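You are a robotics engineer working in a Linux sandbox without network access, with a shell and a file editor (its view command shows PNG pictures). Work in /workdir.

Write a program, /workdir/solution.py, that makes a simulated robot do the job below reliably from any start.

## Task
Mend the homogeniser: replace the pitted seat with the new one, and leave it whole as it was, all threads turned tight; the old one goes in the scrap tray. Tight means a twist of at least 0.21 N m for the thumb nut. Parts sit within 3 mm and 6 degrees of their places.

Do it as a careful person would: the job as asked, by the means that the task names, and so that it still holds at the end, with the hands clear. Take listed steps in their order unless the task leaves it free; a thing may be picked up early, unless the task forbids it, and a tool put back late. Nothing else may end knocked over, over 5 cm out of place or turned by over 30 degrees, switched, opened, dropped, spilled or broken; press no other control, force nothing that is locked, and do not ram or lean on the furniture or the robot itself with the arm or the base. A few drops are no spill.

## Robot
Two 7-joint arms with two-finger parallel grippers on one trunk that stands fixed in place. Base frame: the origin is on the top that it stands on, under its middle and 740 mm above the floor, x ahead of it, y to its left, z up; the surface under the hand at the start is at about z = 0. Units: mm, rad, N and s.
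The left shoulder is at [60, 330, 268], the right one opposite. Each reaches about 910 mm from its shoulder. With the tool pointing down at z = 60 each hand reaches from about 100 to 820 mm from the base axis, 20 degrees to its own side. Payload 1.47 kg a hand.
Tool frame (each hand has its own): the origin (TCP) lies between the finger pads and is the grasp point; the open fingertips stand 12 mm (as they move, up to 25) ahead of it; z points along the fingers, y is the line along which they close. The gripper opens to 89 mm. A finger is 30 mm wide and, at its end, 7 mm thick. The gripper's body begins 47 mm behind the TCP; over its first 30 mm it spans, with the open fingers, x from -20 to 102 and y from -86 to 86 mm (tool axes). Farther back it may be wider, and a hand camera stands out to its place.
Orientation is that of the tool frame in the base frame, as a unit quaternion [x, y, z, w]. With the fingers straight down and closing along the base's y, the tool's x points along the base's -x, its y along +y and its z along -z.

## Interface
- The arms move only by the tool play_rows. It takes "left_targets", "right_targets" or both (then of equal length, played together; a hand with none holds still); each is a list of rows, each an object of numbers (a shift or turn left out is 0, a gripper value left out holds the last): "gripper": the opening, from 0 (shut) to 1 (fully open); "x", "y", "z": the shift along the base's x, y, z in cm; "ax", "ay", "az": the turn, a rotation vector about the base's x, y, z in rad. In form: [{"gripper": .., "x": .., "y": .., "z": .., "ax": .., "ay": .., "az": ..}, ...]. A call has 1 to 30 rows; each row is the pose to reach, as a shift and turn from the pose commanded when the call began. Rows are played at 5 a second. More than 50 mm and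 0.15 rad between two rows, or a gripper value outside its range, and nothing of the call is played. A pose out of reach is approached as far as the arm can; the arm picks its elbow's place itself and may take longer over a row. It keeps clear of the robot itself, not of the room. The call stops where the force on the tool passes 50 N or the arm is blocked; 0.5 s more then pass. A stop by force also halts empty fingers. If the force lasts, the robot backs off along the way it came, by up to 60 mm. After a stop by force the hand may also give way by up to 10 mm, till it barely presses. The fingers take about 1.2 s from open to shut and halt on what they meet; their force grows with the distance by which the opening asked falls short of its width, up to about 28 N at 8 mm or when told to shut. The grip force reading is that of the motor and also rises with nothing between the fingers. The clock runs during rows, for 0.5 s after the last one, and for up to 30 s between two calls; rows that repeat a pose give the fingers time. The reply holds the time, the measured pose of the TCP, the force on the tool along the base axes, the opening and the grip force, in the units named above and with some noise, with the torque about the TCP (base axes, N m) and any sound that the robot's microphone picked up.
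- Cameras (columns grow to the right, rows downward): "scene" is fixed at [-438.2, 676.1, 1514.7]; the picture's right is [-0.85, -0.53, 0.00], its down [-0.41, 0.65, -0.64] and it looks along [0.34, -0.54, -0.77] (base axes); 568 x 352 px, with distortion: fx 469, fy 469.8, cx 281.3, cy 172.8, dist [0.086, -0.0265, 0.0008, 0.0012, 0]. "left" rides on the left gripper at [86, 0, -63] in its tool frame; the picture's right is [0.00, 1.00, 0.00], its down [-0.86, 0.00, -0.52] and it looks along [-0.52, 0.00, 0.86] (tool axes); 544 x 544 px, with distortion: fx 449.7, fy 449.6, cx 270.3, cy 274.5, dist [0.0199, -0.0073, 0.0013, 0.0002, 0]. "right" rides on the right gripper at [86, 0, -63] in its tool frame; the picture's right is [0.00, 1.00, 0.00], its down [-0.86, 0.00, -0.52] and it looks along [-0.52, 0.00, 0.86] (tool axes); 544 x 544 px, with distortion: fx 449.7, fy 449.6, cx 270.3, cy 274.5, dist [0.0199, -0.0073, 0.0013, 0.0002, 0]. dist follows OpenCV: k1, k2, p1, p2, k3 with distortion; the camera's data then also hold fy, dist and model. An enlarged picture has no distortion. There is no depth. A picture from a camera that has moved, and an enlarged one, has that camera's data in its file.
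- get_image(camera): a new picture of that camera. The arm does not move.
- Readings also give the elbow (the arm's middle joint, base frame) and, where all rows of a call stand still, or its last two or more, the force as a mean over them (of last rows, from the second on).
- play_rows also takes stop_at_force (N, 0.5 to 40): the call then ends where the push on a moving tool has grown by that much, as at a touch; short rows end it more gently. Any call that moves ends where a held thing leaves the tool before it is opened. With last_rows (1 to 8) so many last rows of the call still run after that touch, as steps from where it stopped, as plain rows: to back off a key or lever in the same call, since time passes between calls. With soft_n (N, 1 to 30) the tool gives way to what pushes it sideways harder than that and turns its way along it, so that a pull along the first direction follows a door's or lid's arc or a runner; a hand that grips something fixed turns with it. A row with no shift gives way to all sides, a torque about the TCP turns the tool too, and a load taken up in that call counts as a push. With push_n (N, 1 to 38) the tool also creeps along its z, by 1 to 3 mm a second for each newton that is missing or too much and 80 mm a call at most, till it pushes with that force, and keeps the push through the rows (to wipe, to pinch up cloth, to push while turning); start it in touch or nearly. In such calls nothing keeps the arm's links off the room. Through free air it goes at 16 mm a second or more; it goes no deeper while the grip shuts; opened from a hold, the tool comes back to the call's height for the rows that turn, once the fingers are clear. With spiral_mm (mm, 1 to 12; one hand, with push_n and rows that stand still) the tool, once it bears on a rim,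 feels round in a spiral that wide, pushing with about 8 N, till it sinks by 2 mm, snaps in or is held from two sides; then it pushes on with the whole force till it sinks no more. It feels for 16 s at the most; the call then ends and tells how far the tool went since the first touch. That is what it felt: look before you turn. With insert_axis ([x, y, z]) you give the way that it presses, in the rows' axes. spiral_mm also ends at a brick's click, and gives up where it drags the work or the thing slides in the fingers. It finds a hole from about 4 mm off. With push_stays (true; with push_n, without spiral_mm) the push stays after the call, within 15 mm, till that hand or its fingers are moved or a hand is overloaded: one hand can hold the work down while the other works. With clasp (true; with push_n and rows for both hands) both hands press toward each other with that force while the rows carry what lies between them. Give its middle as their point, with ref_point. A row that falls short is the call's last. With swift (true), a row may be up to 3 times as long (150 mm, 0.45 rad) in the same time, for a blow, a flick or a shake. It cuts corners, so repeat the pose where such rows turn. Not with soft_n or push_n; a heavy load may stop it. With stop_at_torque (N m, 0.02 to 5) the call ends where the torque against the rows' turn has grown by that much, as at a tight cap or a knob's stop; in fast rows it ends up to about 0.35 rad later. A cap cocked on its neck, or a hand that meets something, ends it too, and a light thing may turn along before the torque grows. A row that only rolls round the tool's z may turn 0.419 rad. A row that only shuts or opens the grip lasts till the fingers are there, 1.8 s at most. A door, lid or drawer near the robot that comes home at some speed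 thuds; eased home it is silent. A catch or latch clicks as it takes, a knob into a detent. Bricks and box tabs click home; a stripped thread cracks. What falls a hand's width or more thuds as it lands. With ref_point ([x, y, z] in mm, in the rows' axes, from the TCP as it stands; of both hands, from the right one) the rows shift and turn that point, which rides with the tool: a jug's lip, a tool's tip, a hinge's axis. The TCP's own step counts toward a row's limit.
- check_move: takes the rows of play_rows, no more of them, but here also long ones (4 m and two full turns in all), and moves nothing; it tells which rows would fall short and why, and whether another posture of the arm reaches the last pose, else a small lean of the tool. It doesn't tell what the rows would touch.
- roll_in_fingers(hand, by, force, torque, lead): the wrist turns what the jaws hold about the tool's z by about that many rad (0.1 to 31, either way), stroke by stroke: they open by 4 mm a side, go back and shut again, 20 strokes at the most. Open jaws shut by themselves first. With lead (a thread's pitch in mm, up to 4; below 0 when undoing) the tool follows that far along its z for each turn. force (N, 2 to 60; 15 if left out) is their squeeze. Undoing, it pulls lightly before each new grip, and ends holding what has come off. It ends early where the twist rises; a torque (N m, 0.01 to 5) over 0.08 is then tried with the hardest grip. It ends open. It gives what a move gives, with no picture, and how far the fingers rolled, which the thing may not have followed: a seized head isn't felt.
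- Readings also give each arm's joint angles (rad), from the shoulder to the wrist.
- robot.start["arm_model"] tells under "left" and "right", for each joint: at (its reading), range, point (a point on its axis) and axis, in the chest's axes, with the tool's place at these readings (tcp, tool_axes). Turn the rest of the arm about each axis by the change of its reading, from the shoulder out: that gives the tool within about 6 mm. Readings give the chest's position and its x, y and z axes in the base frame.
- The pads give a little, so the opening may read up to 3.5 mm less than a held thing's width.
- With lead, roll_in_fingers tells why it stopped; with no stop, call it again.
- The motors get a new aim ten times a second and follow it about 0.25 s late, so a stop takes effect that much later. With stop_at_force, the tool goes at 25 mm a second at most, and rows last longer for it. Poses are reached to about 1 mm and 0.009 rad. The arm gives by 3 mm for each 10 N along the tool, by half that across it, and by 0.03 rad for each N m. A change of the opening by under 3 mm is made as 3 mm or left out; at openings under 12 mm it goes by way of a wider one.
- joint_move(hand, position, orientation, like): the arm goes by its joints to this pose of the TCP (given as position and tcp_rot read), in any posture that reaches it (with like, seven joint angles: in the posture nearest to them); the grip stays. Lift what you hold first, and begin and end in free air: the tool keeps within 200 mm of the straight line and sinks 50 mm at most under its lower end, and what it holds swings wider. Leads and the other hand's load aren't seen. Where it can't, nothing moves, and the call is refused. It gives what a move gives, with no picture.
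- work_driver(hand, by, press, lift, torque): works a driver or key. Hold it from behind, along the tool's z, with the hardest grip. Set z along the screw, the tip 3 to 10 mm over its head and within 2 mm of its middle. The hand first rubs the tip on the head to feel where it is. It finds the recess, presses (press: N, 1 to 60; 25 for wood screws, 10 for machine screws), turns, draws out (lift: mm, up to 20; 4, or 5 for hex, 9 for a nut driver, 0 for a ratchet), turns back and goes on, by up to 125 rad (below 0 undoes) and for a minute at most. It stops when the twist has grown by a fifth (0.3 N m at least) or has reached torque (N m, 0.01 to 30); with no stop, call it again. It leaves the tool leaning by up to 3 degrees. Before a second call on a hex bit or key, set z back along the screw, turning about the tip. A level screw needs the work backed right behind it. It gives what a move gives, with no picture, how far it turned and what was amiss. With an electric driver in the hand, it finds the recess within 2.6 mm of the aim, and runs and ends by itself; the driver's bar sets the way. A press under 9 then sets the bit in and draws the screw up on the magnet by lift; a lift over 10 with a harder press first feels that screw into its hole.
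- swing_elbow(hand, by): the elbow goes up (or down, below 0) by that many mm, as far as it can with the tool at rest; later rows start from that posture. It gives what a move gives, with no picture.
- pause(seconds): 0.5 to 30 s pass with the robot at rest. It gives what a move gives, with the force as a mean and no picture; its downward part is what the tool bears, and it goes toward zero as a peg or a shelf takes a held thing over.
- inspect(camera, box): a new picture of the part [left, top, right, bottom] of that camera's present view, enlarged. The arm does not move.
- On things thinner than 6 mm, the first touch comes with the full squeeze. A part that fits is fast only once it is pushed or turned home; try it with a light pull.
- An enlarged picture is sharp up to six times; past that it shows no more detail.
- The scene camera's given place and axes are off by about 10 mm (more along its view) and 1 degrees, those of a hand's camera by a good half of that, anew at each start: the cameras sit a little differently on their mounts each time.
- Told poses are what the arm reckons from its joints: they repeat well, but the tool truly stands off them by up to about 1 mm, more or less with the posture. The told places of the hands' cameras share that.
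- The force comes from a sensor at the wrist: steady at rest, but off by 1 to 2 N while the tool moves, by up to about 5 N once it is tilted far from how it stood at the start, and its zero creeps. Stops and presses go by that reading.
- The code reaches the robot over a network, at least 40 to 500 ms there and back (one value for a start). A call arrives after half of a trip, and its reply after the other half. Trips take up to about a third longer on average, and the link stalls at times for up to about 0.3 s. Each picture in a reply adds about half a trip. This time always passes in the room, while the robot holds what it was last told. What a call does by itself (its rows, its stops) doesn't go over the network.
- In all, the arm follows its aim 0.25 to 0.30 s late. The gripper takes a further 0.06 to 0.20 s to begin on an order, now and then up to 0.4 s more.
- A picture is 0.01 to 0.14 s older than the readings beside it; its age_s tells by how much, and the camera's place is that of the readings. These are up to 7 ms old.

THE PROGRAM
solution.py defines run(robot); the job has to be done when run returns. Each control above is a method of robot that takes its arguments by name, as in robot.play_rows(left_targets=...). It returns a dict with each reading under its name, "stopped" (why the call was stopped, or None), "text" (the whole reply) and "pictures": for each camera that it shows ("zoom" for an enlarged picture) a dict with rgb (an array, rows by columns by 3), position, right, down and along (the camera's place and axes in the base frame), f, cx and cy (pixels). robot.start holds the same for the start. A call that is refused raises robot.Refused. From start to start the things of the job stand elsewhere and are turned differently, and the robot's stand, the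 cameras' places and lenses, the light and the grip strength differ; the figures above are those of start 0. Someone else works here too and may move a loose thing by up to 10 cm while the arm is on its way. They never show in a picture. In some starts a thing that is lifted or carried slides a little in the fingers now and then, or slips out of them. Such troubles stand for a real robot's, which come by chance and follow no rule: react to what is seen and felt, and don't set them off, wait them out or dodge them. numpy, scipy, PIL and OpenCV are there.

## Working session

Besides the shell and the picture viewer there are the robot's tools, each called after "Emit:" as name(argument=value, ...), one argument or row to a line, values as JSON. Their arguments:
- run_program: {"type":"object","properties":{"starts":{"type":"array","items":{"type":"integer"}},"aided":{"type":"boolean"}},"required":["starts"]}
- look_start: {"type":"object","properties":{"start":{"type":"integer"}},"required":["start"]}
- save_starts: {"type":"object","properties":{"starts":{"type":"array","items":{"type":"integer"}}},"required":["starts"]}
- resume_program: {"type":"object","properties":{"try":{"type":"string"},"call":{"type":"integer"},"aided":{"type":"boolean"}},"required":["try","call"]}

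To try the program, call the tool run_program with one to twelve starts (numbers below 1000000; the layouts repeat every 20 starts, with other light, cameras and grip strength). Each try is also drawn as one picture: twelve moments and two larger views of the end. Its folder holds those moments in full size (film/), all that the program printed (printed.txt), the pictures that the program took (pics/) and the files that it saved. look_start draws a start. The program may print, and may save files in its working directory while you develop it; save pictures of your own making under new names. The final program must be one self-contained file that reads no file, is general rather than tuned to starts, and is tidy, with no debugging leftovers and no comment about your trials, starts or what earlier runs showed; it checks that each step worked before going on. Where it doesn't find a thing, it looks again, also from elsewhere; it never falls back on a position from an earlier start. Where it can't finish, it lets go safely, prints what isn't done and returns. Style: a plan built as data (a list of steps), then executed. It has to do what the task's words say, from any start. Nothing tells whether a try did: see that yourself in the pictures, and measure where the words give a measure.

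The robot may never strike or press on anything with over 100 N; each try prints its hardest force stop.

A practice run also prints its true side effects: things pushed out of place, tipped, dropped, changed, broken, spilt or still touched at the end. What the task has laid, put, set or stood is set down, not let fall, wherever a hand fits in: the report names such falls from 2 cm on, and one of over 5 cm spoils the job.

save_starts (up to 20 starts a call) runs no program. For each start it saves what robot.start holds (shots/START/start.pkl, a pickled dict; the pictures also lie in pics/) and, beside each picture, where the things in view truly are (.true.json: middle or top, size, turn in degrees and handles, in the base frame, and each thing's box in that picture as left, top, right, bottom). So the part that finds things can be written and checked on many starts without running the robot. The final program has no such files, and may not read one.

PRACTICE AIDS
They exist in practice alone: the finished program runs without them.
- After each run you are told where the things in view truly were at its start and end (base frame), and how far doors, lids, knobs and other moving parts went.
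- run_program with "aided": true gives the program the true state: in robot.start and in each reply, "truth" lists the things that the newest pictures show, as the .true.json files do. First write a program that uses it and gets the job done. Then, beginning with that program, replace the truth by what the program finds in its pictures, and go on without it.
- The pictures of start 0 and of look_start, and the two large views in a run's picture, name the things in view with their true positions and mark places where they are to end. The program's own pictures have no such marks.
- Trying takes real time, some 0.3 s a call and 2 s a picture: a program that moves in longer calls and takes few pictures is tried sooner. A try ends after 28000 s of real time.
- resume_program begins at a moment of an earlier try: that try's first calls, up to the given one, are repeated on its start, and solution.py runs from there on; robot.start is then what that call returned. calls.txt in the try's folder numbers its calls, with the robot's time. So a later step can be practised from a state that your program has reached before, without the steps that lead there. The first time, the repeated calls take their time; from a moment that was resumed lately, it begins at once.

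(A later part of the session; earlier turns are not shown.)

View /workdir/pics/m0.png

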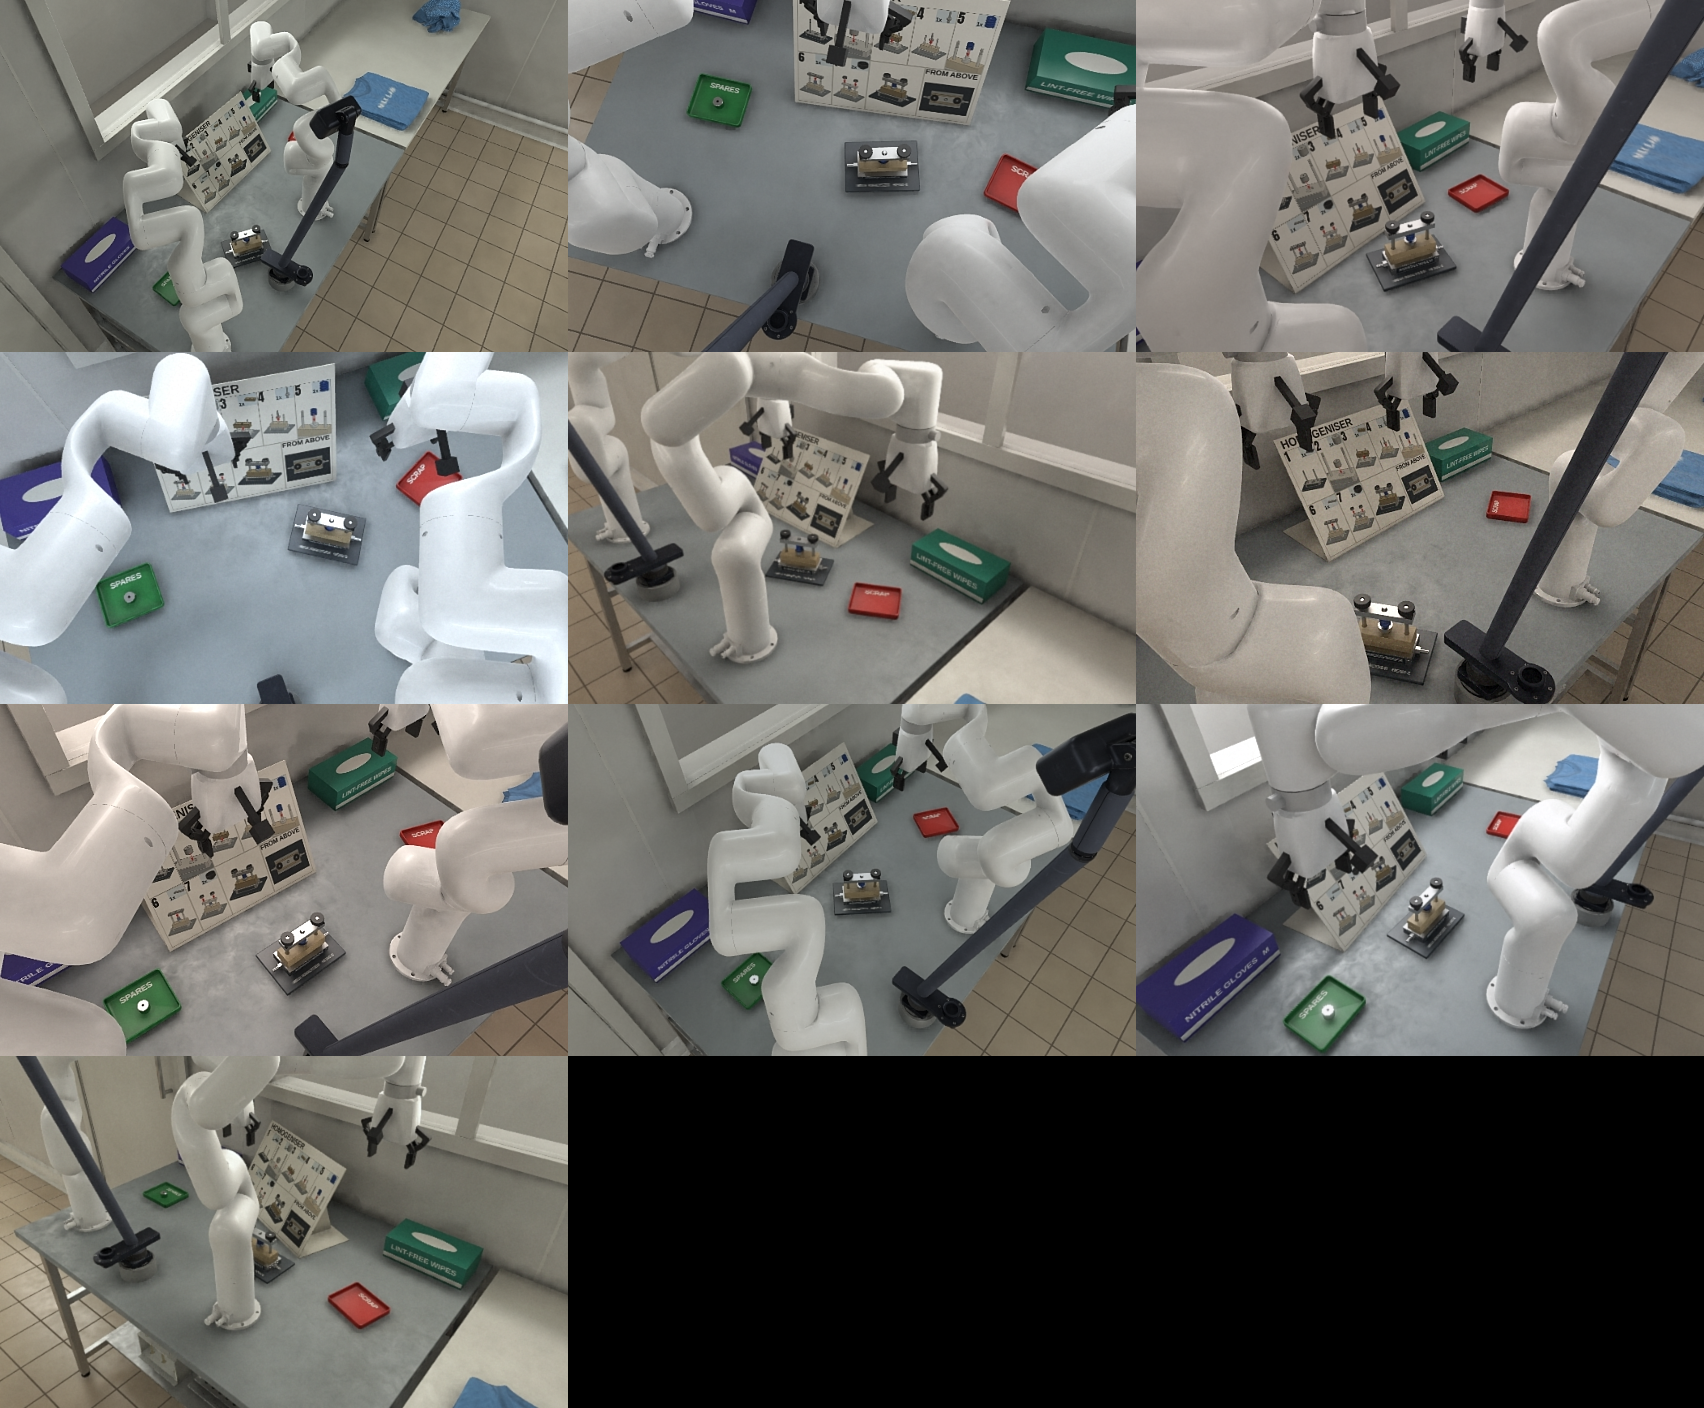

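View /workdir/pics/m1.png

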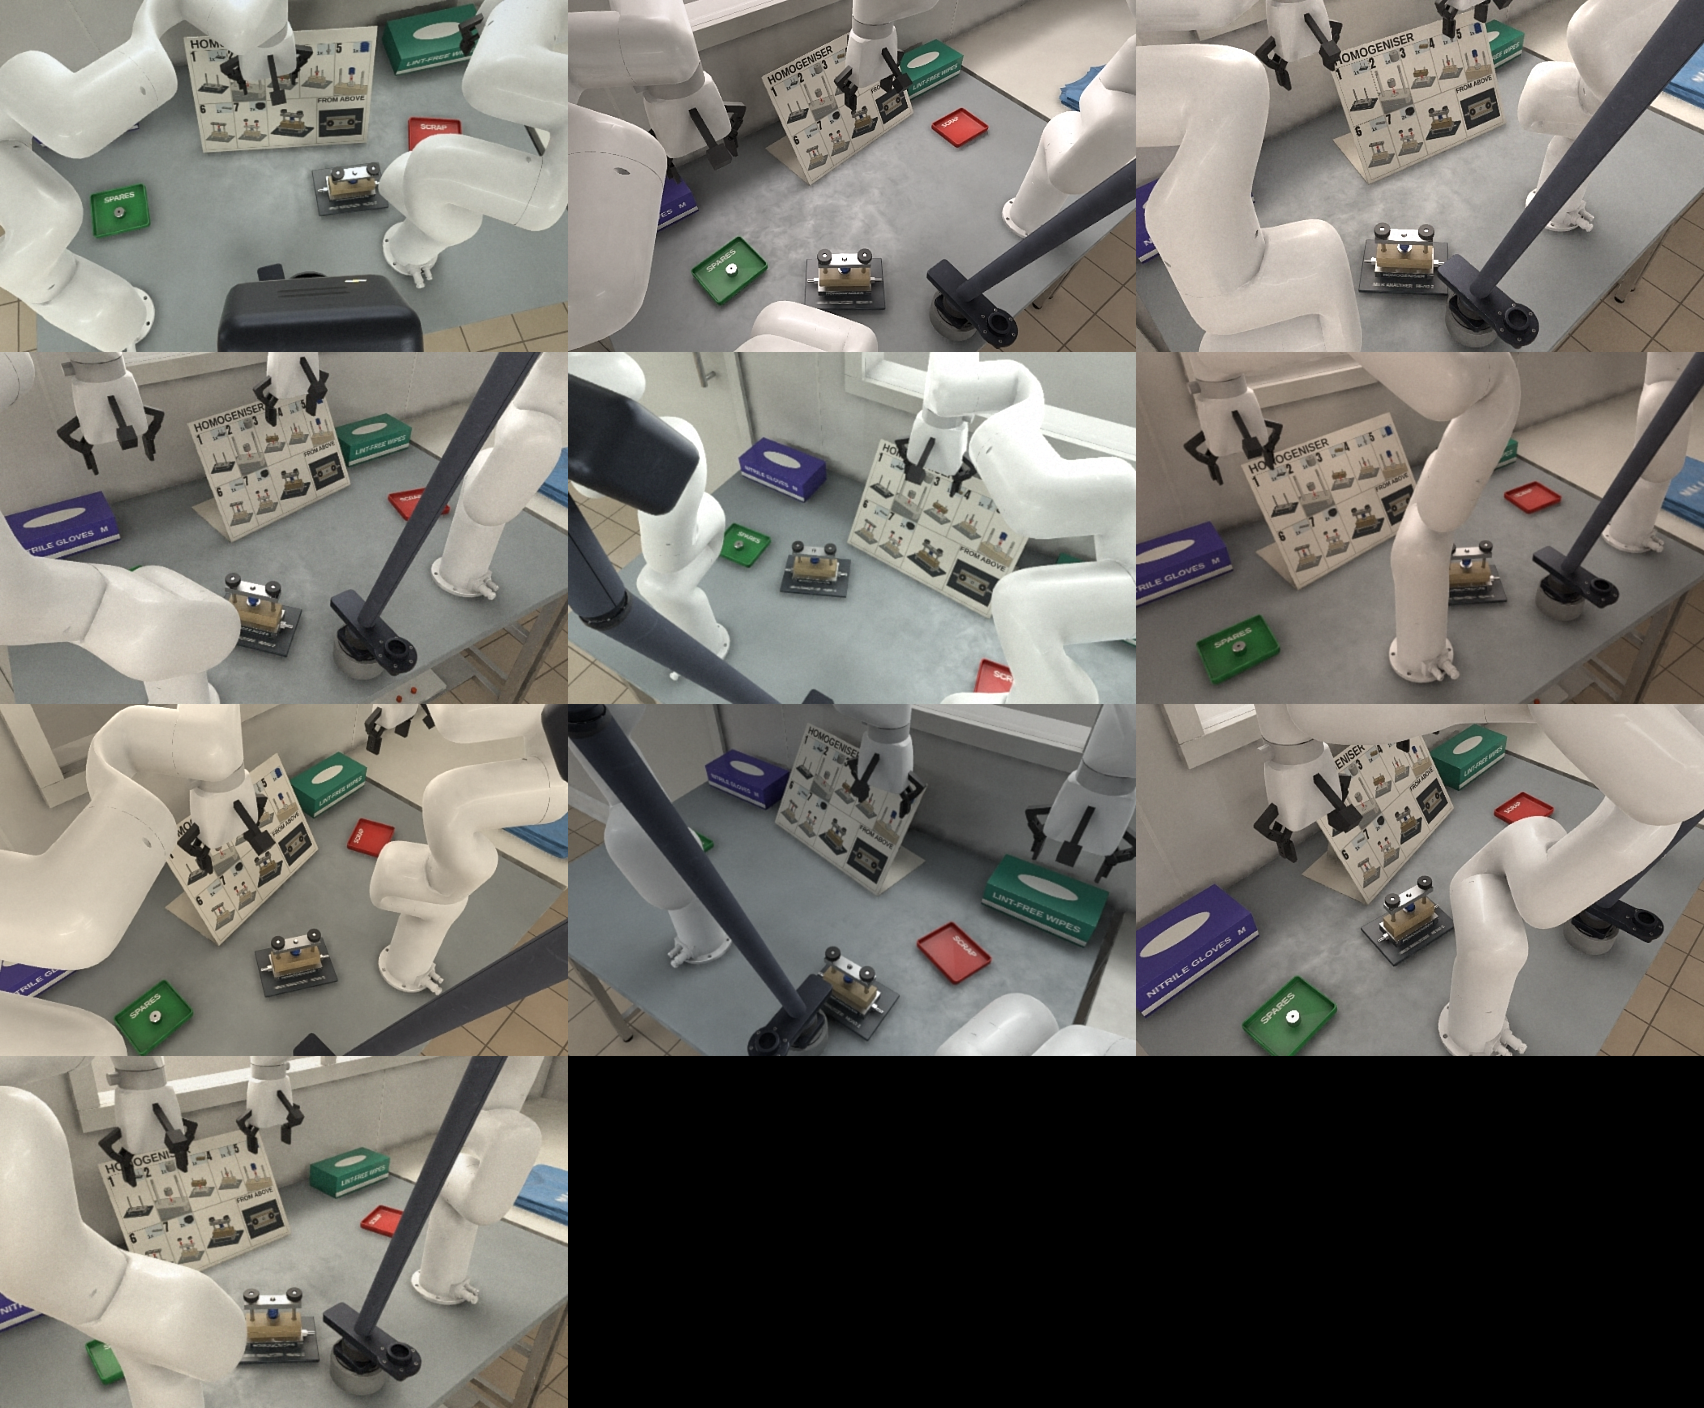

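```bash
cd /workdir; cat > solution.py <<'E'
import numpy as np, json, pickle
from scipy.spatial.transform import Rotation as Rot
from PIL import Image

def run(robot):
    st = robot.start
    print(json.dumps(st.get('truth'), default=str)[:3000])
    cur = {h: [np.array(st[h+'_position'], float), Rot.from_quat(st[h+'_tcp_rot'])] for h in ('left','right')}
    def move(h, p, R, grip=None):
        p0, R0 = cur[h]
        d = np.array(p, float)-p0; rv = (R*R0.inv()).as_rotvec()
        n = int(max(1, np.ceil(np.linalg.norm(d)/35), np.ceil(np.linalg.norm(rv)/0.14)))
        rows = [dict(x=d[0]*k/n/10, y=d[1]*k/n/10, z=d[2]*k/n/10, ax=rv[0]*k/n, ay=rv[1]*k/n, az=rv[2]*k/n) for k in range(1,n+1)]
        r = robot.play_rows(**{h+'_targets': rows})
        cur[h] = [np.array(p,float), R]
        print(r['text']); print(list(r.keys()), list(r['pictures'].keys()))
        return r
    r = robot.inspect(camera='scene', box=[90,70,200,150])
    print(r['text'], {k:v for k,v in r['pictures']['zoom'].items() if k!='rgb'}, r['pictures']['zoom']['rgb'].shape)
    robot.inspect(camera='scene', box=[180,60,290,140])
    robot.inspect(camera='scene', box=[100,130,210,210])
    robot.inspect(camera='scene', box=[190,120,300,200])
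    robot.inspect(camera='scene', box=[225,220,325,315])
    down = Rot.from_quat([0,1,0,0])
    move('right', [380,-400,350], down)
    move('left', [300,0,350], Rot.from_rotvec([0,-0.35,0])*down)
    robot.get_image(camera='left')
    for b in ([0,0,272,272],[272,0,544,272],[0,200,272,472],[272,200,544,472]):
        robot.inspect(camera='left', box=b)
    Z = Rot.from_rotvec([0,0,np.radians(-126+90)])
    move('left', [200,50,250], Z*down)
    move('left', [157,72,180], Z*down)
    robot.get_image(camera='left')
    robot.inspect(camera='left', box=[130,130,410,410])
E
```

```text
(no output)
```

Emit:
run_program(
  starts=[19],
  aided=true,
)

```text
start 19: the program ran to its end; ended at 11 s after 16 calls; force stops 0; side effects: none; picture: runs/002_start19/film.png
truly, at the start (base frame, mm): homogeniser block middle [157.0, 72.0, 61.0], turned -126.0 degrees; new seat middle [300.0, 305.0, 13.0], turned -93.0 degrees; valve guide middle [157.0, 72.0, 44.0], turned -126.0 degrees; valve plunger middle [157.0, 72.0, 77.0], turned -126.0 degrees; valve spring middle [157.0, 72.0, 82.0], turned -127.0 degrees; yoke middle [157.0, 72.0, 100.0], turned -126.0 degrees; thumb nut middle [181.0, 105.0, 114.0], turned -126.0 degrees; thumb nut middle [133.0, 40.0, 114.0], turned -126.0 degrees; scrap top [322.0, -457.0, 4.0], turned -73.0 degrees; leaflet middle [545.0, -2.0, 133.0], turned -91.0 degrees; spares tray middle [308.0, 305.0, 9.0], turned -93.0 degrees; glove pack middle [585.0, 370.0, 38.0], turned -90.0 degrees; scrap tray middle [322.0, -457.0, 9.0], turned -73.0 degrees
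truly, at the end (base frame, mm): homogeniser block middle [157.0, 72.0, 61.0], turned -126.0 degrees; valve guide middle [157.0, 72.0, 44.0], turned -126.0 degrees; valve plunger middle [157.0, 72.0, 77.0], turned -126.0 degrees; valve spring middle [157.0, 72.0, 82.0], turned -127.0 degrees; yoke middle [157.0, 72.0, 100.0], turned -126.0 degrees; thumb nut middle [181.0, 105.0, 114.0], turned -126.0 degrees; thumb nut middle [133.0, 40.0, 114.0], turned -126.0 degrees; scrap top [322.0, -457.0, 4.0], turned -73.0 degrees; spares tray middle [308.0, 305.0, 9.0], turned -93.0 degrees; scrap tray middle [322.0, -457.0, 9.0], turned -73.0 degrees; leaflet middle [545.0, -2.0, 133.0], turned -91.0 degrees; wipes pack middle [585.0, -570.0, 38.0], turned -90.0 degrees
low a turn about the tool's z of", 'chest position', 'chest axes', 'truth', 'pictures'] []
time: 9.4
left_position: [199.2, 49.8, 250.1]
left_tcp_rot: [0.31, 0.951, 0.0, 0.0]
left_contact_force: [0.2, -0.2, 0.0]
left_ft_torque: [0.05, 0.04, 0.01]
left_finger_gap: 88.7
left_grip_force: 0.0
left_joint angles: [1.36, -0.574, -0.209, 2.487, -0.12, 1.222, -2.546]
left_elbow: [46.0, 445.9, 542.0]
right_position: [379.6, -400.0, 349.8]
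right_tcp_rot: [0.0, 1.0, 0.0, 0.0]
right_contact_force: [0.5, 0.2, -0.1]
right_ft_torque: [-0.02, 0.08, 0.0]
right_finger_gap: 88.7
right_grip_force: 0.0
right_joint angles: [0.771, -0.716, -0.658, 2.145, -0.414, 1.597, -2.909]
right_elbow: [-33.0, -465.2, 515.9]
left joints allow a turn about the tool's z of: [1.571, -6.283]
chest position: [0.1, 0.0, 268.1]
chest axes: [[1.0, 0.0, 0.0], [0.0, 1.0, 0.0], [0.0, 0.0, 1.0]]
['stopped', 'text', 'time', 'left_position', 'left_tcp_rot', 'left_contact_force', 'left_ft_torque', 'left_finger_gap', 'left_grip_force', 'left_joint angles', 'left_elbow', 'right_position', 'right_tcp_rot', 'right_contact_force', 'right_ft_torque', 'right_finger_gap', 'right_grip_force', 'right_joint angles', 'right_elbow', "left joints allow a turn about the tool's z of", 'chest position', 'chest axes', 'truth', 'pictures'] []
time: 10.7
left_position: [157.1, 72.1, 180.4]
left_tcp_rot: [0.309, 0.951, 0.0, 0.0]
left_contact_force: [0.1, -0.3, 0.4]
left_ft_torque: [0.04, 0.02, 0.01]
left_finger_gap: 88.7
left_grip_force: 0.2
left_joint angles: [1.372, -0.654, -0.154, 2.747, -0.108, 1.047, -2.464]
left_elbow: [41.0, 466.1, 531.9]
right_position: [379.6, -400.0, 349.8]
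right_tcp_rot: [0.0, 1.0, 0.0, 0.0]
right_contact_force: [0.6, 0.1, -0.2]
right_ft_torque: [-0.01, 0.1, 0.0]
right_finger_gap: 88.7
right_grip_force: 0.1
right_joint angles: [0.771, -0.716, -0.658, 2.143, -0.414, 1.597, -2.911]
right_elbow: [-33.0, -465.2, 515.9]
left joints allow a turn about the tool's z of: [1.571, -6.283]
chest position: [0.1, 0.0, 268.1]
chest axes: [[1.0, 0.0, 0.0], [0.0, 1.0, 0.0], [0.0, 0.0, 1.0]]
['stopped', 'text', 'time', 'left_position', 'left_tcp_rot', 'left_contact_force', 'left_ft_torque', 'left_finger_gap', 'left_grip_force', 'left_joint angles', 'left_elbow', 'right_position', 'right_tcp_rot', 'right_contact_force', 'right_ft_torque', 'right_finger_gap', 'right_grip_force', 'right_joint angles', 'right_elbow', "left joints allow a turn about the tool's z of", 'chest position', 'chest axes', 'truth', 'pictures'] []
```

```bash
cd /workdir; ls -R runs | head -70; cat runs/002_start19/calls.txt; head -c 6000 runs/002_start19/printed.txt
```

```text
runs:
002_start19

runs/002_start19:
calls.txt
film
film.png
pics
printed.txt
solution.py

runs/002_start19/film:
00_0s.png
01_0s.png
02_6s.png
03_6s.png
04_6s.png
05_6s.png
06_11s.png
07_11s.png
08_11s.png
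09_11s.png
10_11s.png
11_11s.png

runs/002_start19/pics:
000_left.json
000_left.png
000_right.json
000_right.png
000_scene.json
000_scene.png
001_zoom.json
001_zoom.png
002_zoom.json
002_zoom.png
003_zoom.json
003_zoom.png
004_zoom.json
004_zoom.png
005_zoom.json
005_zoom.png
009_left.json
009_left.png
010_zoom.json
010_zoom.png
011_zoom.json
011_zoom.png
012_zoom.json
012_zoom.png
013_zoom.json
013_zoom.png
016_left.json
016_left.png
018_zoom.json
018_zoom.png
1 0.1 s inspect
2 0.5 s inspect
3 0.8 s inspect
4 1.1 s inspect
5 1.4 s inspect
6 3.9 s play_rows
7 5.8 s play_rows
8 6.0 s get_image
9 6.4 s inspect
10 6.7 s inspect
11 7.0 s inspect
12 7.3 s inspect
13 9.4 s play_rows
14 10.7 s play_rows
15 10.9 s get_image
16 11.3 s inspect
[{"name": "homogeniser block", "centre": [157.0, 72.0, 61.0], "size": [170.0, 120.0, 121.0], "yaw": -126.0, "tilt": 0, "foot_top_z": [0.0, 121.0]}, {"name": "new seat", "centre": [300.0, 305.0, 13.0], "size": [24.0, 24.0, 18.0], "yaw": -93.0, "tilt": 0, "foot_top_z": [4.0, 22.0]}, {"name": "valve guide", "centre": [157.0, 72.0, 44.0], "size": [106.0, 38.0, 28.0], "yaw": -126.0, "tilt": 0, "foot_top_z": [30.0, 58.0]}, {"name": "valve plunger", "centre": [157.0, 72.0, 77.0], "size": [26.0, 26.0, 70.0], "yaw": -126.0, "tilt": 0, "foot_top_z": [42.0, 112.0]}, {"name": "valve spring", "centre": [157.0, 72.0, 82.0], "size": [21.0, 21.0, 24.0], "yaw": -127.0, "tilt": 0, "foot_top_z": [70.0, 94.0]}, {"name": "yoke", "centre": [157.0, 72.0, 100.0], "size": [106.0, 26.0, 12.0], "yaw": -126.0, "tilt": 0, "foot_top_z": [94.0, 106.0]}, {"name": "thumb nut", "centre": [181.0, 105.0, 114.0], "size": [30.0, 30.0, 17.0], "yaw": -126.0, "tilt": 0, "foot_top_z": [106.0, 123.0]}, {"name": "thumb nut", "centre": [133.0, 40.0, 114.0], "size": [30.0, 30.0, 17.0],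 "yaw": -126.0, "tilt": 0, "foot_top_z": [106.0, 123.0]}, {"name": "scrap", "top": [322.0, -457.0, 4.0], "size": [124.0, 104.0], "yaw": -73.0}, {"name": "leaflet", "centre": [545.0, -2.0, 133.0], "size": [420.0, 193.0, 265.0], "yaw": -91.0, "tilt": 0, "foot_top_z": [0.0, 265.0]}, {"name": "spares tray", "centre": [308.0, 305.0, 9.0], "size": [130.0, 110.0, 18.0], "yaw": -93.0, "tilt": 0, "foot_top_z": [0.0, 18.0]}, {"name": "glove pack", "centre": [585.0, 370.0, 38.0], "size": [240.0, 125.0, 75.0], "yaw": -90.0, "tilt": 0, "foot_top_z": [0.0, 75.0]}, {"name": "scrap tray", "centre": [322.0, -457.0, 9.0], "size": [130.0, 110.0, 18.0], "yaw": -73.0, "tilt": 0, "foot_top_z": [0.0, 18.0]}]
4.41 times; it has an f, cx and cy of its own {'position': array([-392.8,  487.7,  673.5]), 'right': array([-0.6175, -0.7866,  0.    ]), 'down': array([-0.409 ,  0.3211, -0.8542]), 'along': array([ 0.6719, -0.5274, -0.52  ]), 'f': 2069.1, 'cx': 879.3, 'cy': 450.2, 'age_s': 0.012} (351, 568, 3)
time: 3.9
left_position: [347.6, 181.8, 331.1]
left_tcp_rot: [-0.001, 1.0, 0.0, 0.001]
left_contact_force: [-0.1, 0.1, -0.1]
left_ft_torque: [-0.02, -0.01, 0.0]
left_finger_gap: 88.7
left_grip_force: 0.2
left_joint angles: [1.07, -0.599, -0.433, 2.227, -0.241, 1.471, -2.41]
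left_elbow: [19.1, 451.1, 536.9]
right_position: [379.5, -400.1, 349.7]
right_tcp_rot: [0.0, 1.0, 0.002, 0.001]
right_contact_force: [0.5, 0.2, -0.1]
right_ft_torque: [-0.03, 0.09, 0.0]
right_finger_gap: 88.7
right_grip_force: 0.0
right_joint angles: [0.771, -0.719, -0.66, 2.145, -0.412, 1.595, -2.911]
right_elbow: [-34.1, -466.0, 515.9]
right joints allow a turn about the tool's z of: [6.283, -1.047]
chest position: [0.1, 0.0, 268.1]
chest axes: [[1.0, -0.0001, 0.0], [0.0001, 1.0, 0.0], [0.0, 0.0, 1.0]]
['stopped', 'text', 'time', 'left_position', 'left_tcp_rot', 'left_contact_force', 'left_ft_torque', 'left_finger_gap', 'left_grip_force', 'left_joint angles', 'left_elbow', 'right_position', 'right_tcp_rot', 'right_contact_force', 'right_ft_torque', 'right_finger_gap', 'right_grip_force', 'right_joint angles', 'right_elbow', "right joints allow a turn about the tool's z of", 'chest position', 'chest axes', 'truth', 'pictures'] []
time: 5.8
left_position: [300.0, -0.2, 349.6]
left_tcp_rot: [-0.001, 0.985, -0.001, 0.171]
left_contact_force: [0.0, -0.4, -0.1]
left_ft_torque: [0.06, 0.02, 0.03]
left_finger_gap: 88.7
left_grip_force: 0.1
left_joint angles: [1.143, -0.382, -0.03, 2.138, -0.337, 1.246, -1.939]
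left_elbow: [35.8, 385.9, 559.0]
right_position: [379.6, -400.0, 349.8]
right_tcp_rot: [0.0, 1.0, 0.0, 0.0]
right_contact_force: [0.5, 0.1, -0.1]
right_ft_torque: [-0.02, 0.09, 0.0]
right_finger_gap: 88.7
right_grip_force: 0.0
right_joint angles: [0.771, -0.716, -0.658, 2.143, -0.414, 1.597, -2.909]
right_elbow: [-33.0, -465.2, 515.9]
left joints allow a turn about the tool's z of: [1.222, -5.934]
chest position: [0.1, 0.0, 268.1]
chest axes: [[1.0, 0.0, 0.0], [0.0, 1.0, 0.0], [0.0, 0.0, 1.0]]
['stopped', 'text', 'time', 'left_position', 'left_tcp_rot', 'left_contact_force', 'left_ft_torque', 'left_finger_gap', 'left_grip_force', 'left_joint angles', 'left_elbow', 'right_position', 'right_tcp_rot', 'right_contact_force', 'right_ft_torque', 'right_finger_gap', 'right_grip_force', 'right_joint angles', 'right_elbow', "left joints allow a turn about the tool's z of", 'chest position', 'chest axes', 'truth', 'pictures'] []
time: 9.4
left_position: [199.2, 49.8, 250.1]
left_tcp_rot: [0.31, 0.951, 0.0, 0.0]
left_contact_force: [0.2, -0.2, 0.0]
left_ft_torque: [0.05, 0.04, 0.01]
left_finger_gap: 88.7
left_grip_force: 0.0
left_joint angles: [1.36, -0.574, -0.209, 2.487, -0.12, 1.222, -2.546]
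left_elbow: [46.0, 445.9, 542.0]
right_position: [379.6, -400.0, 349.8]
right_tcp_rot: [0.0, 1.0, 0.0, 0.0]
right_contact_force: [0.5, 0.2, -0.1]
right_ft_torque: [-0.02, 0.08, 0.0]
right_finger_gap: 88.7
right_grip_force: 0.0
right_joint angles: [0.771, -0.716, -0.658, 2.145, -0.414, 1.597, -2.909]
right_elbow: [-33.0, -465.2, 515.9]
left joints allow a turn about the tool's z of: [1.571, -6.283]
chest position: [0.1, 0.0, 268.1]
chest axes: [[1.0, 0.0, 0.0], [0.0, 1.0, 0.0], [0.0, 0.0, 1.0]]
['stopped', 'text', 'time', 'left_position', 'left_tcp_rot', 'left_contact_force', 'left_ft_torque', 'left_finger_gap', 'left_grip_force', 'left_joint angles', 'left_elbow', 'right_position', 'right_tcp_rot', 'right_contact_force', 'right_ft_torque', 'right_finger_gap', 'right_grip_force', 'right_joint angles', 'right_elbow', "left joints allow a turn about the tool's z of", 'chest position', 'chest axes', 'truth', 'pictures'] []
time: 10.7
left_position: [157.1, 72.1, 180.4]
left_tcp_rot: [0.309, 0.951, 0.0, 0.0]
left_contact_force: [0.1, -0.3, 0.4]
left_ft_torque: [0.04, 0.02, 0.01]
left_finger_gap: 88.7
left_grip_force: 0.2
left_joint angles: [1.372, -0.654, -0.154, 2.747, -0.108, 1.047, -2.464]
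left_elbow: [41.0, 466.1, 531.9]
right_positi
```

View /workdir/runs/002_start19/film.png

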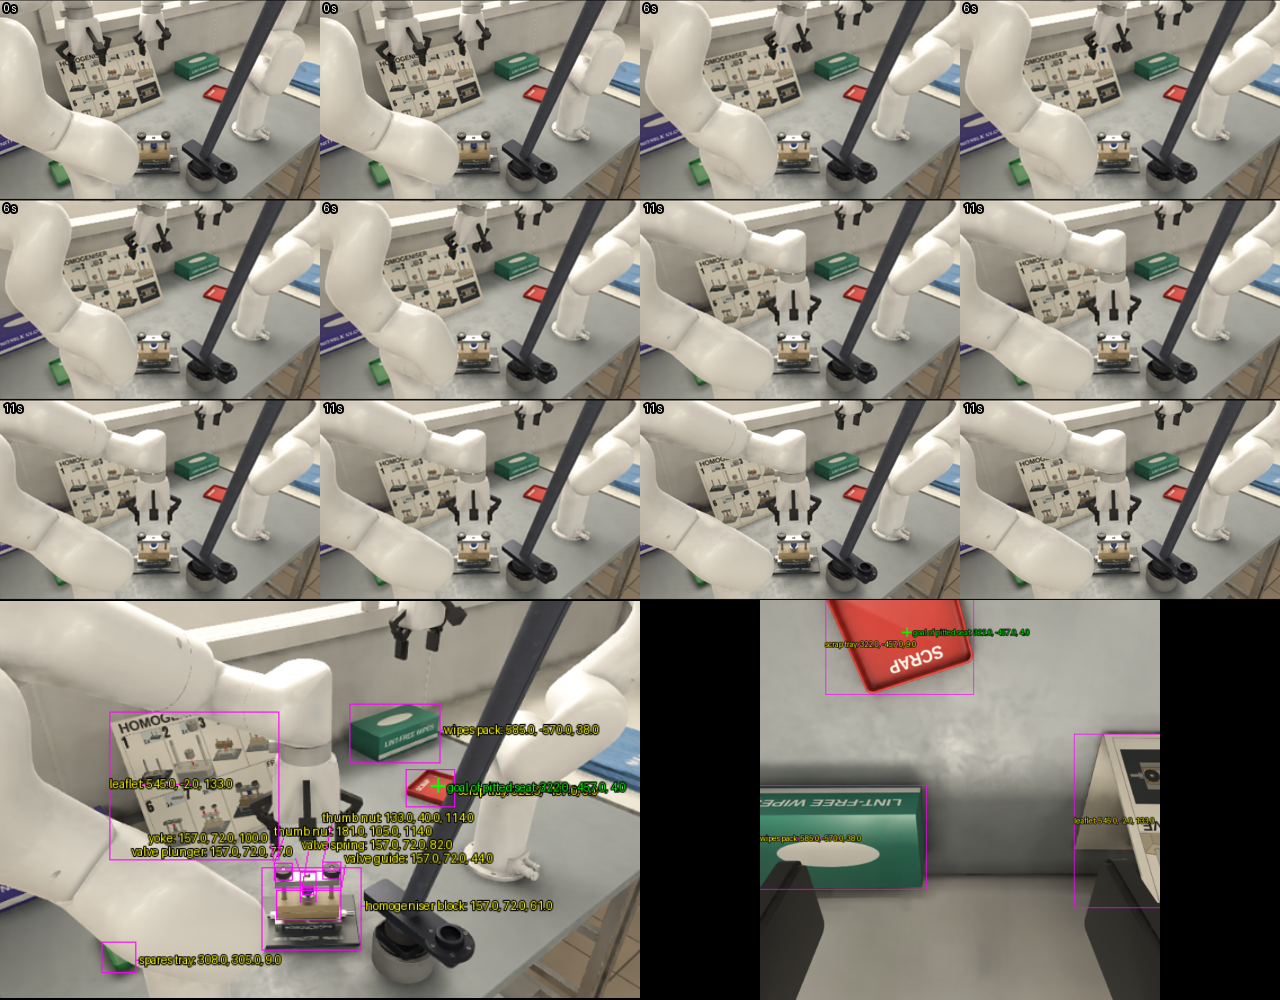

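```bash
cd /workdir; cat > mont.py <<'E'
import sys
from PIL import Image
def mont(files,out,cols=2,rot=0,scale=1):
    ims=[Image.open(f).convert('RGB').rotate(rot) for f in files]
    if scale!=1: ims=[i.resize((int(i.width*scale),int(i.height*scale)),Image.LANCZOS) for i in ims]
    w=max(i.width for i in ims);h=max(i.height for i in ims)
    W=Image.new('RGB',(w*cols,h*((len(ims)+cols-1)//cols)))
    for k,i in enumerate(ims): W.paste(i,((k%cols)*w,(k//cols)*h))
    W.save(out)
if __name__=='__main__':
    mont(sys.argv[5:],sys.argv[1],int(sys.argv[2]),int(sys.argv[3]),float(sys.argv[4]))
E
P=runs/002_start19/pics; python3 mont.py pics/a.png 2 180 1 $P/013_zoom.png $P/012_zoom.png $P/011_zoom.png $P/010_zoom.png;  python3 mont.py pics/b.png 2 0 1 $P/016_left.png $P/018_zoom.png $P/005_zoom.png $P/009_left.png
```

```text
(no output)
```

View /workdir/pics/a.png

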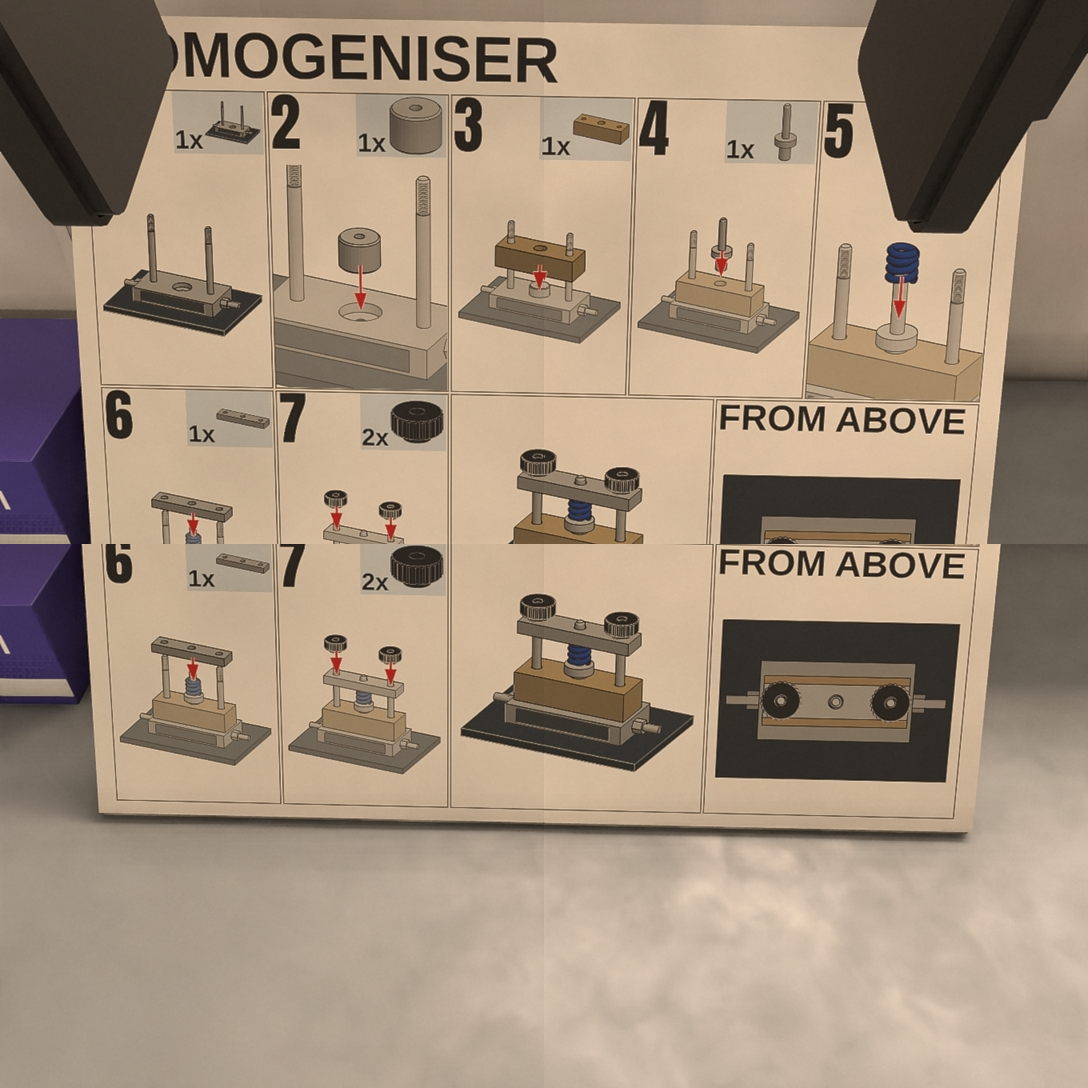

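View /workdir/pics/b.png

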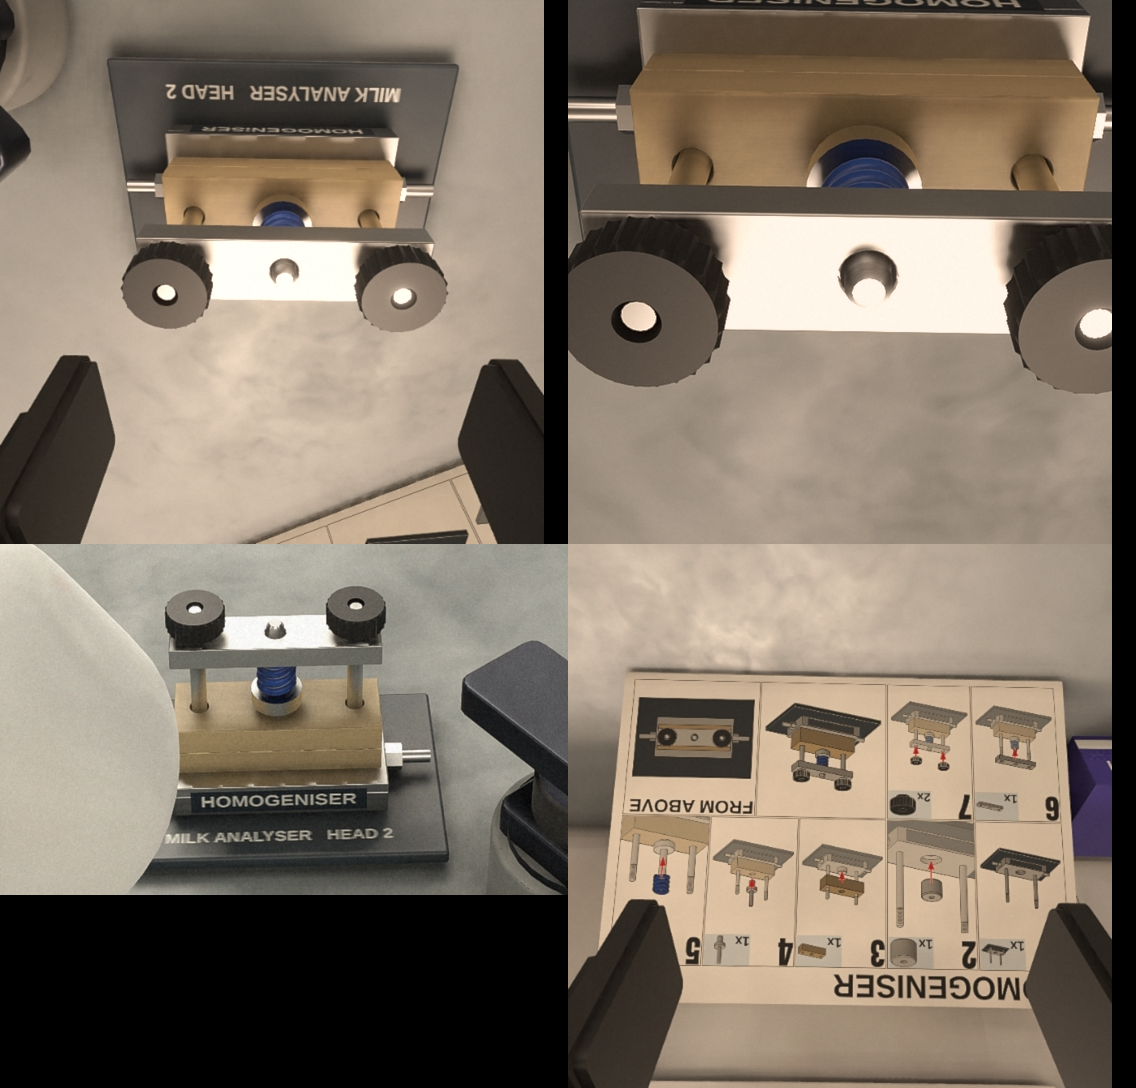

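```bash
cd /workdir; mkdir -p dev; cat > dev/lib0.py <<'E'
import numpy as np, json, pickle
from scipy.spatial.transform import Rotation as Rot
from PIL import Image
np.set_printoptions(precision=2, suppress=True, linewidth=200)
DOWN = Rot.from_quat([0,1,0,0])
def yawrot(deg): return Rot.from_euler('z', deg, degrees=True)*DOWN
class Rig:
    def __init__(s, robot):
        s.r = robot; s.last = robot.start; s.truth = {}
        s.cmd = {}
        for h in ('left','right'): s.sync(h)
        s.note(robot.start)
    def sync(s,h):
        s.cmd[h] = (np.array(s.last[h+'_position'],float), Rot.from_quat(s.last[h+'_tcp_rot']))
    def note(s, r):
        if 'left_position' in r: s.last = r
        if r.get('truth'):
            for n in {t['name'] for t in r['truth']}:
                s.truth[n] = [t for t in r['truth'] if t['name']==n]
        return r
    def show(s,h,tag,r=None):
        r = r or s.last
        std = ('time','left_','right_','chest','left joints','right joints')
        extra = [l for l in r['text'].split('\n') if not l.startswith(std)]
        e = (Rot.from_quat(r[h+'_tcp_rot'])*DOWN.inv()).as_euler('ZYX',degrees=True)
        print(f"{r['time']:.1f} {tag} {h[0]} p={r[h+'_position']} e={e} F={r[h+'_contact_force']} T={r[h+'_ft_torque']} gap={r[h+'_finger_gap']} gf={r[h+'_grip_force']} stop={r['stopped']} {extra}")
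    def move(s,h,p=None,R=None,grip=None,step=35,hold=0,tag='move',**kw):
        p0,R0 = s.cmd[h]
        p = p0 if p is None else np.array(p,float); R = R0 if R is None else R
        d = p-p0; rv=(R*R0.inv()).as_rotvec()
        n = int(max(1,np.ceil(np.linalg.norm(d)/step),np.ceil(np.linalg.norm(rv)/0.14)))
        n = min(n,30-hold)
        rows=[dict(x=d[0]*k/n/10,y=d[1]*k/n/10,z=d[2]*k/n/10,ax=rv[0]*k/n,ay=rv[1]*k/n,az=rv[2]*k/n) for k in list(range(1,n+1))+[n]*hold]
        if grip is not None:
            for r in rows: r['gripper']=grip
        r = s.note(s.r.play_rows(**{h+'_targets':rows},**kw))
        s.cmd[h]=(p,R)
        if r['stopped'] or kw.get('push_n') or kw.get('soft_n'): s.sync(h)
        s.show(h,tag)
        return r
    def grip(s,h,g): return s.move(h,grip=g,tag='grip')
    def call(s,h,name,**kw):
        r = s.note(getattr(s.r,name)(**kw)); 
        if name!='pause': s.sync(h)
        s.show(h,name); return r
    def pic(s,c):
        r = s.note(s.r.get_image(camera=c)); return r['pictures'][c]
    def tr(s,*names):
        for n in names:
            for t in s.truth.get(n,[]): print('   ',n,t.get('centre'),t.get('yaw'),t.get('tilt'),t.get('foot_top_z'),t.get('size'))
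E
cat > dev/e1.py <<'E'
def run(robot):
    g = Rig(robot)
    B = np.array(g.truth['homogeniser block'][0]['centre']); yaw = g.truth['homogeniser block'][0]['yaw']
    nuts = [np.array(t['centre']) for t in g.truth['thumb nut']]
    h='right'
    g.move('left',[300,300,330])
    R = yawrot(0)
    g.move(h,[nuts[0][0],nuts[0][1],330],R,grip=0.55)
    g.move(h,[nuts[0][0],nuts[0][1],170],R)
    print(g.last['text'])
    g.pic(h)
    # side view of the right gripper by the left camera
    g.move('left',[nuts[0][0]+20,nuts[0][1]+260,200],Rot.from_euler('z',-90,degrees=True)*Rot.from_euler('y',-45,degrees=True)*DOWN)
    g.pic('left')
    g.move(h,[nuts[0][0],nuts[0][1],133],R,step=10,stop_at_force=5)
    g.pic('left'); g.pic(h)
    g.grip(h,0.0)
    g.call(h,'pause',seconds=0.5)
    g.pic('left'); g.pic(h)
    r=g.call(h,'roll_in_fingers',hand=h,by=-6.28,force=30,lead=-1.25)
    print(r['text']); print(r.keys())
    g.pic('left'); g.tr('thumb nut','yoke')
    r=g.call(h,'roll_in_fingers',hand=h,by=-12.56,force=30,lead=-1.25)
    g.pic('left'); g.tr('thumb nut','yoke')
E
cat dev/lib0.py dev/e1.py > solution.py
```

```text
(no output)
```

Emit:
run_program(
  starts=[6],
  aided=true,
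)

```text
start 6: the program ran to its end; ended at 20 s after 17 calls; force stops 0; side effects: none; picture: runs/003_start6/film.png
truly, at the start (base frame, mm): homogeniser block middle [223.0, -121.0, 61.0], turned -91.0 degrees; new seat middle [331.0, 217.0, 13.0], turned -93.0 degrees; valve guide middle [223.0, -121.0, 44.0], turned -91.0 degrees; valve plunger middle [223.0, -121.0, 77.0], turned -91.0 degrees; yoke middle [223.0, -121.0, 100.0], turned -91.0 degrees; thumb nut middle [224.0, -81.0, 114.0], turned -91.0 degrees; thumb nut middle [222.0, -161.0, 114.0], turned -91.0 degrees; scrap top [272.0, -617.0, 4.0], turned -109.0 degrees; leaflet middle [496.0, -107.0, 133.0], turned -94.0 degrees; scrap tray middle [272.0, -617.0, 9.0], turned -109.0 degrees
truly, at the end (base frame, mm): homogeniser block middle [223.0, -121.0, 61.0], turned -91.0 degrees; new seat middle [331.0, 217.0, 13.0], turned -93.0 degrees; valve guide middle [223.0, -121.0, 44.0], turned -91.0 degrees; valve plunger middle [223.0, -121.0, 77.0], turned -91.0 degrees; valve spring middle [223.0, -121.0, 82.0], turned -91.0 degrees; yoke middle [223.0, -121.0, 100.0], turned -91.0 degrees; thumb nut middle [224.0, -81.0, 114.0], turned -91.0 degrees; thumb nut middle [222.0, -161.0, 114.0], turned -91.0 degrees; scrap top [272.0, -617.0, 4.0], turned -109.0 degrees; spares tray middle [339.0, 217.0, 9.0], turned -93.0 degrees; leaflet middle [496.0, -107.0, 133.0], turned -94.0 degrees; glove pack middle [585.0, 320.0, 38.0], turned -90.0 degrees
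 F=[-0.1, 0.1, 0.1] T=[-0.02, -0.02, 0.01] gap=0.0 gf=17.6 stop=None []
15.4 pause r p=[223.7, -80.7, 285.8] e=[ 0.23 -0.11 -0.23] F=[-0.2, 0.2, 0.1] T=[-0.03, -0.03, 0.01] gap=0.0 gf=18.1 stop=None []
17.7 roll_in_fingers r p=[223.7, -80.7, 285.7] e=[ 0.23 -0.11 -0.23] F=[0.0, 0.1, 0.2] T=[-0.02, -0.01, 0.01] gap=0.0 gf=18.4 stop=the jaws are shut, and hold nothing ['fingers rolled: 0.0', 'strokes: 0', 'stopped: the jaws are shut, and hold nothing']
time: 17.7
left_position: [260.1, 213.2, 237.6]
left_tcp_rot: [0.494, 0.82, -0.204, 0.203]
left_contact_force: [1.1, -0.6, 0.6]
left_mean force: [1.05, -0.38, 0.62]
left_ft_torque: [0.12, 0.15, -0.07]
left_finger_gap: 88.8
left_grip_force: 0.0
left_joint angles: [1.342, -2.018, -0.84, 2.909, -0.836, 1.588, -3.058]
left_elbow: [35.0, 610.8, 173.1]
right_position: [223.7, -80.7, 285.7]
right_tcp_rot: [-0.002, 1.0, -0.002, 0.001]
right_contact_force: [0.0, 0.1, 0.2]
right_mean force: [-0.07, 0.15, 0.14]
right_ft_torque: [-0.02, -0.01, 0.01]
right_finger_gap: 0.0
right_grip_force: 18.4
right_joint angles: [-1.728, -2.019, 0.169, 2.135, 0.944, 2.951, 2.272]
right_elbow: [114.1, -49.1, 187.0]
chest position: [0.1, 0.1, 268.0]
chest axes: [[1.0, 0.0, 0.0], [0.0, 1.0, 0.0], [0.0, 0.0, 1.0]]
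fingers rolled: 0.0
strokes: 0
stopped: the jaws are shut, and hold nothing
dict_keys(['stopped', 'text', 'time', 'left_position', 'left_tcp_rot', 'left_contact_force', 'left_mean force', 'left_ft_torque', 'left_finger_gap', 'left_grip_force', 'left_joint angles', 'left_elbow', 'right_position', 'right_tcp_rot', 'right_contact_force', 'right_mean force', 'right_ft_torque', 'right_finger_gap', 'right_grip_force', 'right_joint angles', 'right_elbow', 'chest position', 'chest axes', 'fingers rolled', 'strokes', 'truth', 'pictures'])
    thumb nut [224.0, -81.0, 114.0] -91.0 0 [106.0, 123.0] [30.0, 30.0, 17.0]
    thumb nut [222.0, -161.0, 114.0] -91.0 0 [106.0, 123.0] [30.0, 30.0, 17.0]
    yoke [223.0, -121.0, 100.0] -91.0 0 [94.0, 106.0] [106.0, 26.0, 12.0]
19.9 roll_in_fingers r p=[223.7, -80.7, 285.8] e=[ 0.23 -0.11 -0.23] F=[0.0, 0.2, 0.1] T=[-0.03, -0.01, 0.01] gap=0.0 gf=18.3 stop=the jaws are shut, and hold nothing ['fingers rolled: 0.0', 'strokes: 0', 'stopped: the jaws are shut, and hold nothing']
    thumb nut [224.0, -81.0, 114.0] -91.0 0 [106.0, 123.0] [30.0, 30.0, 17.0]
    thumb nut [222.0, -161.0, 114.0] -91.0 0 [106.0, 123.0] [30.0, 30.0, 17.0]
    yoke [223.0, -121.0, 100.0] -91.0 0 [94.0, 106.0] [106.0, 26.0, 12.0]
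```

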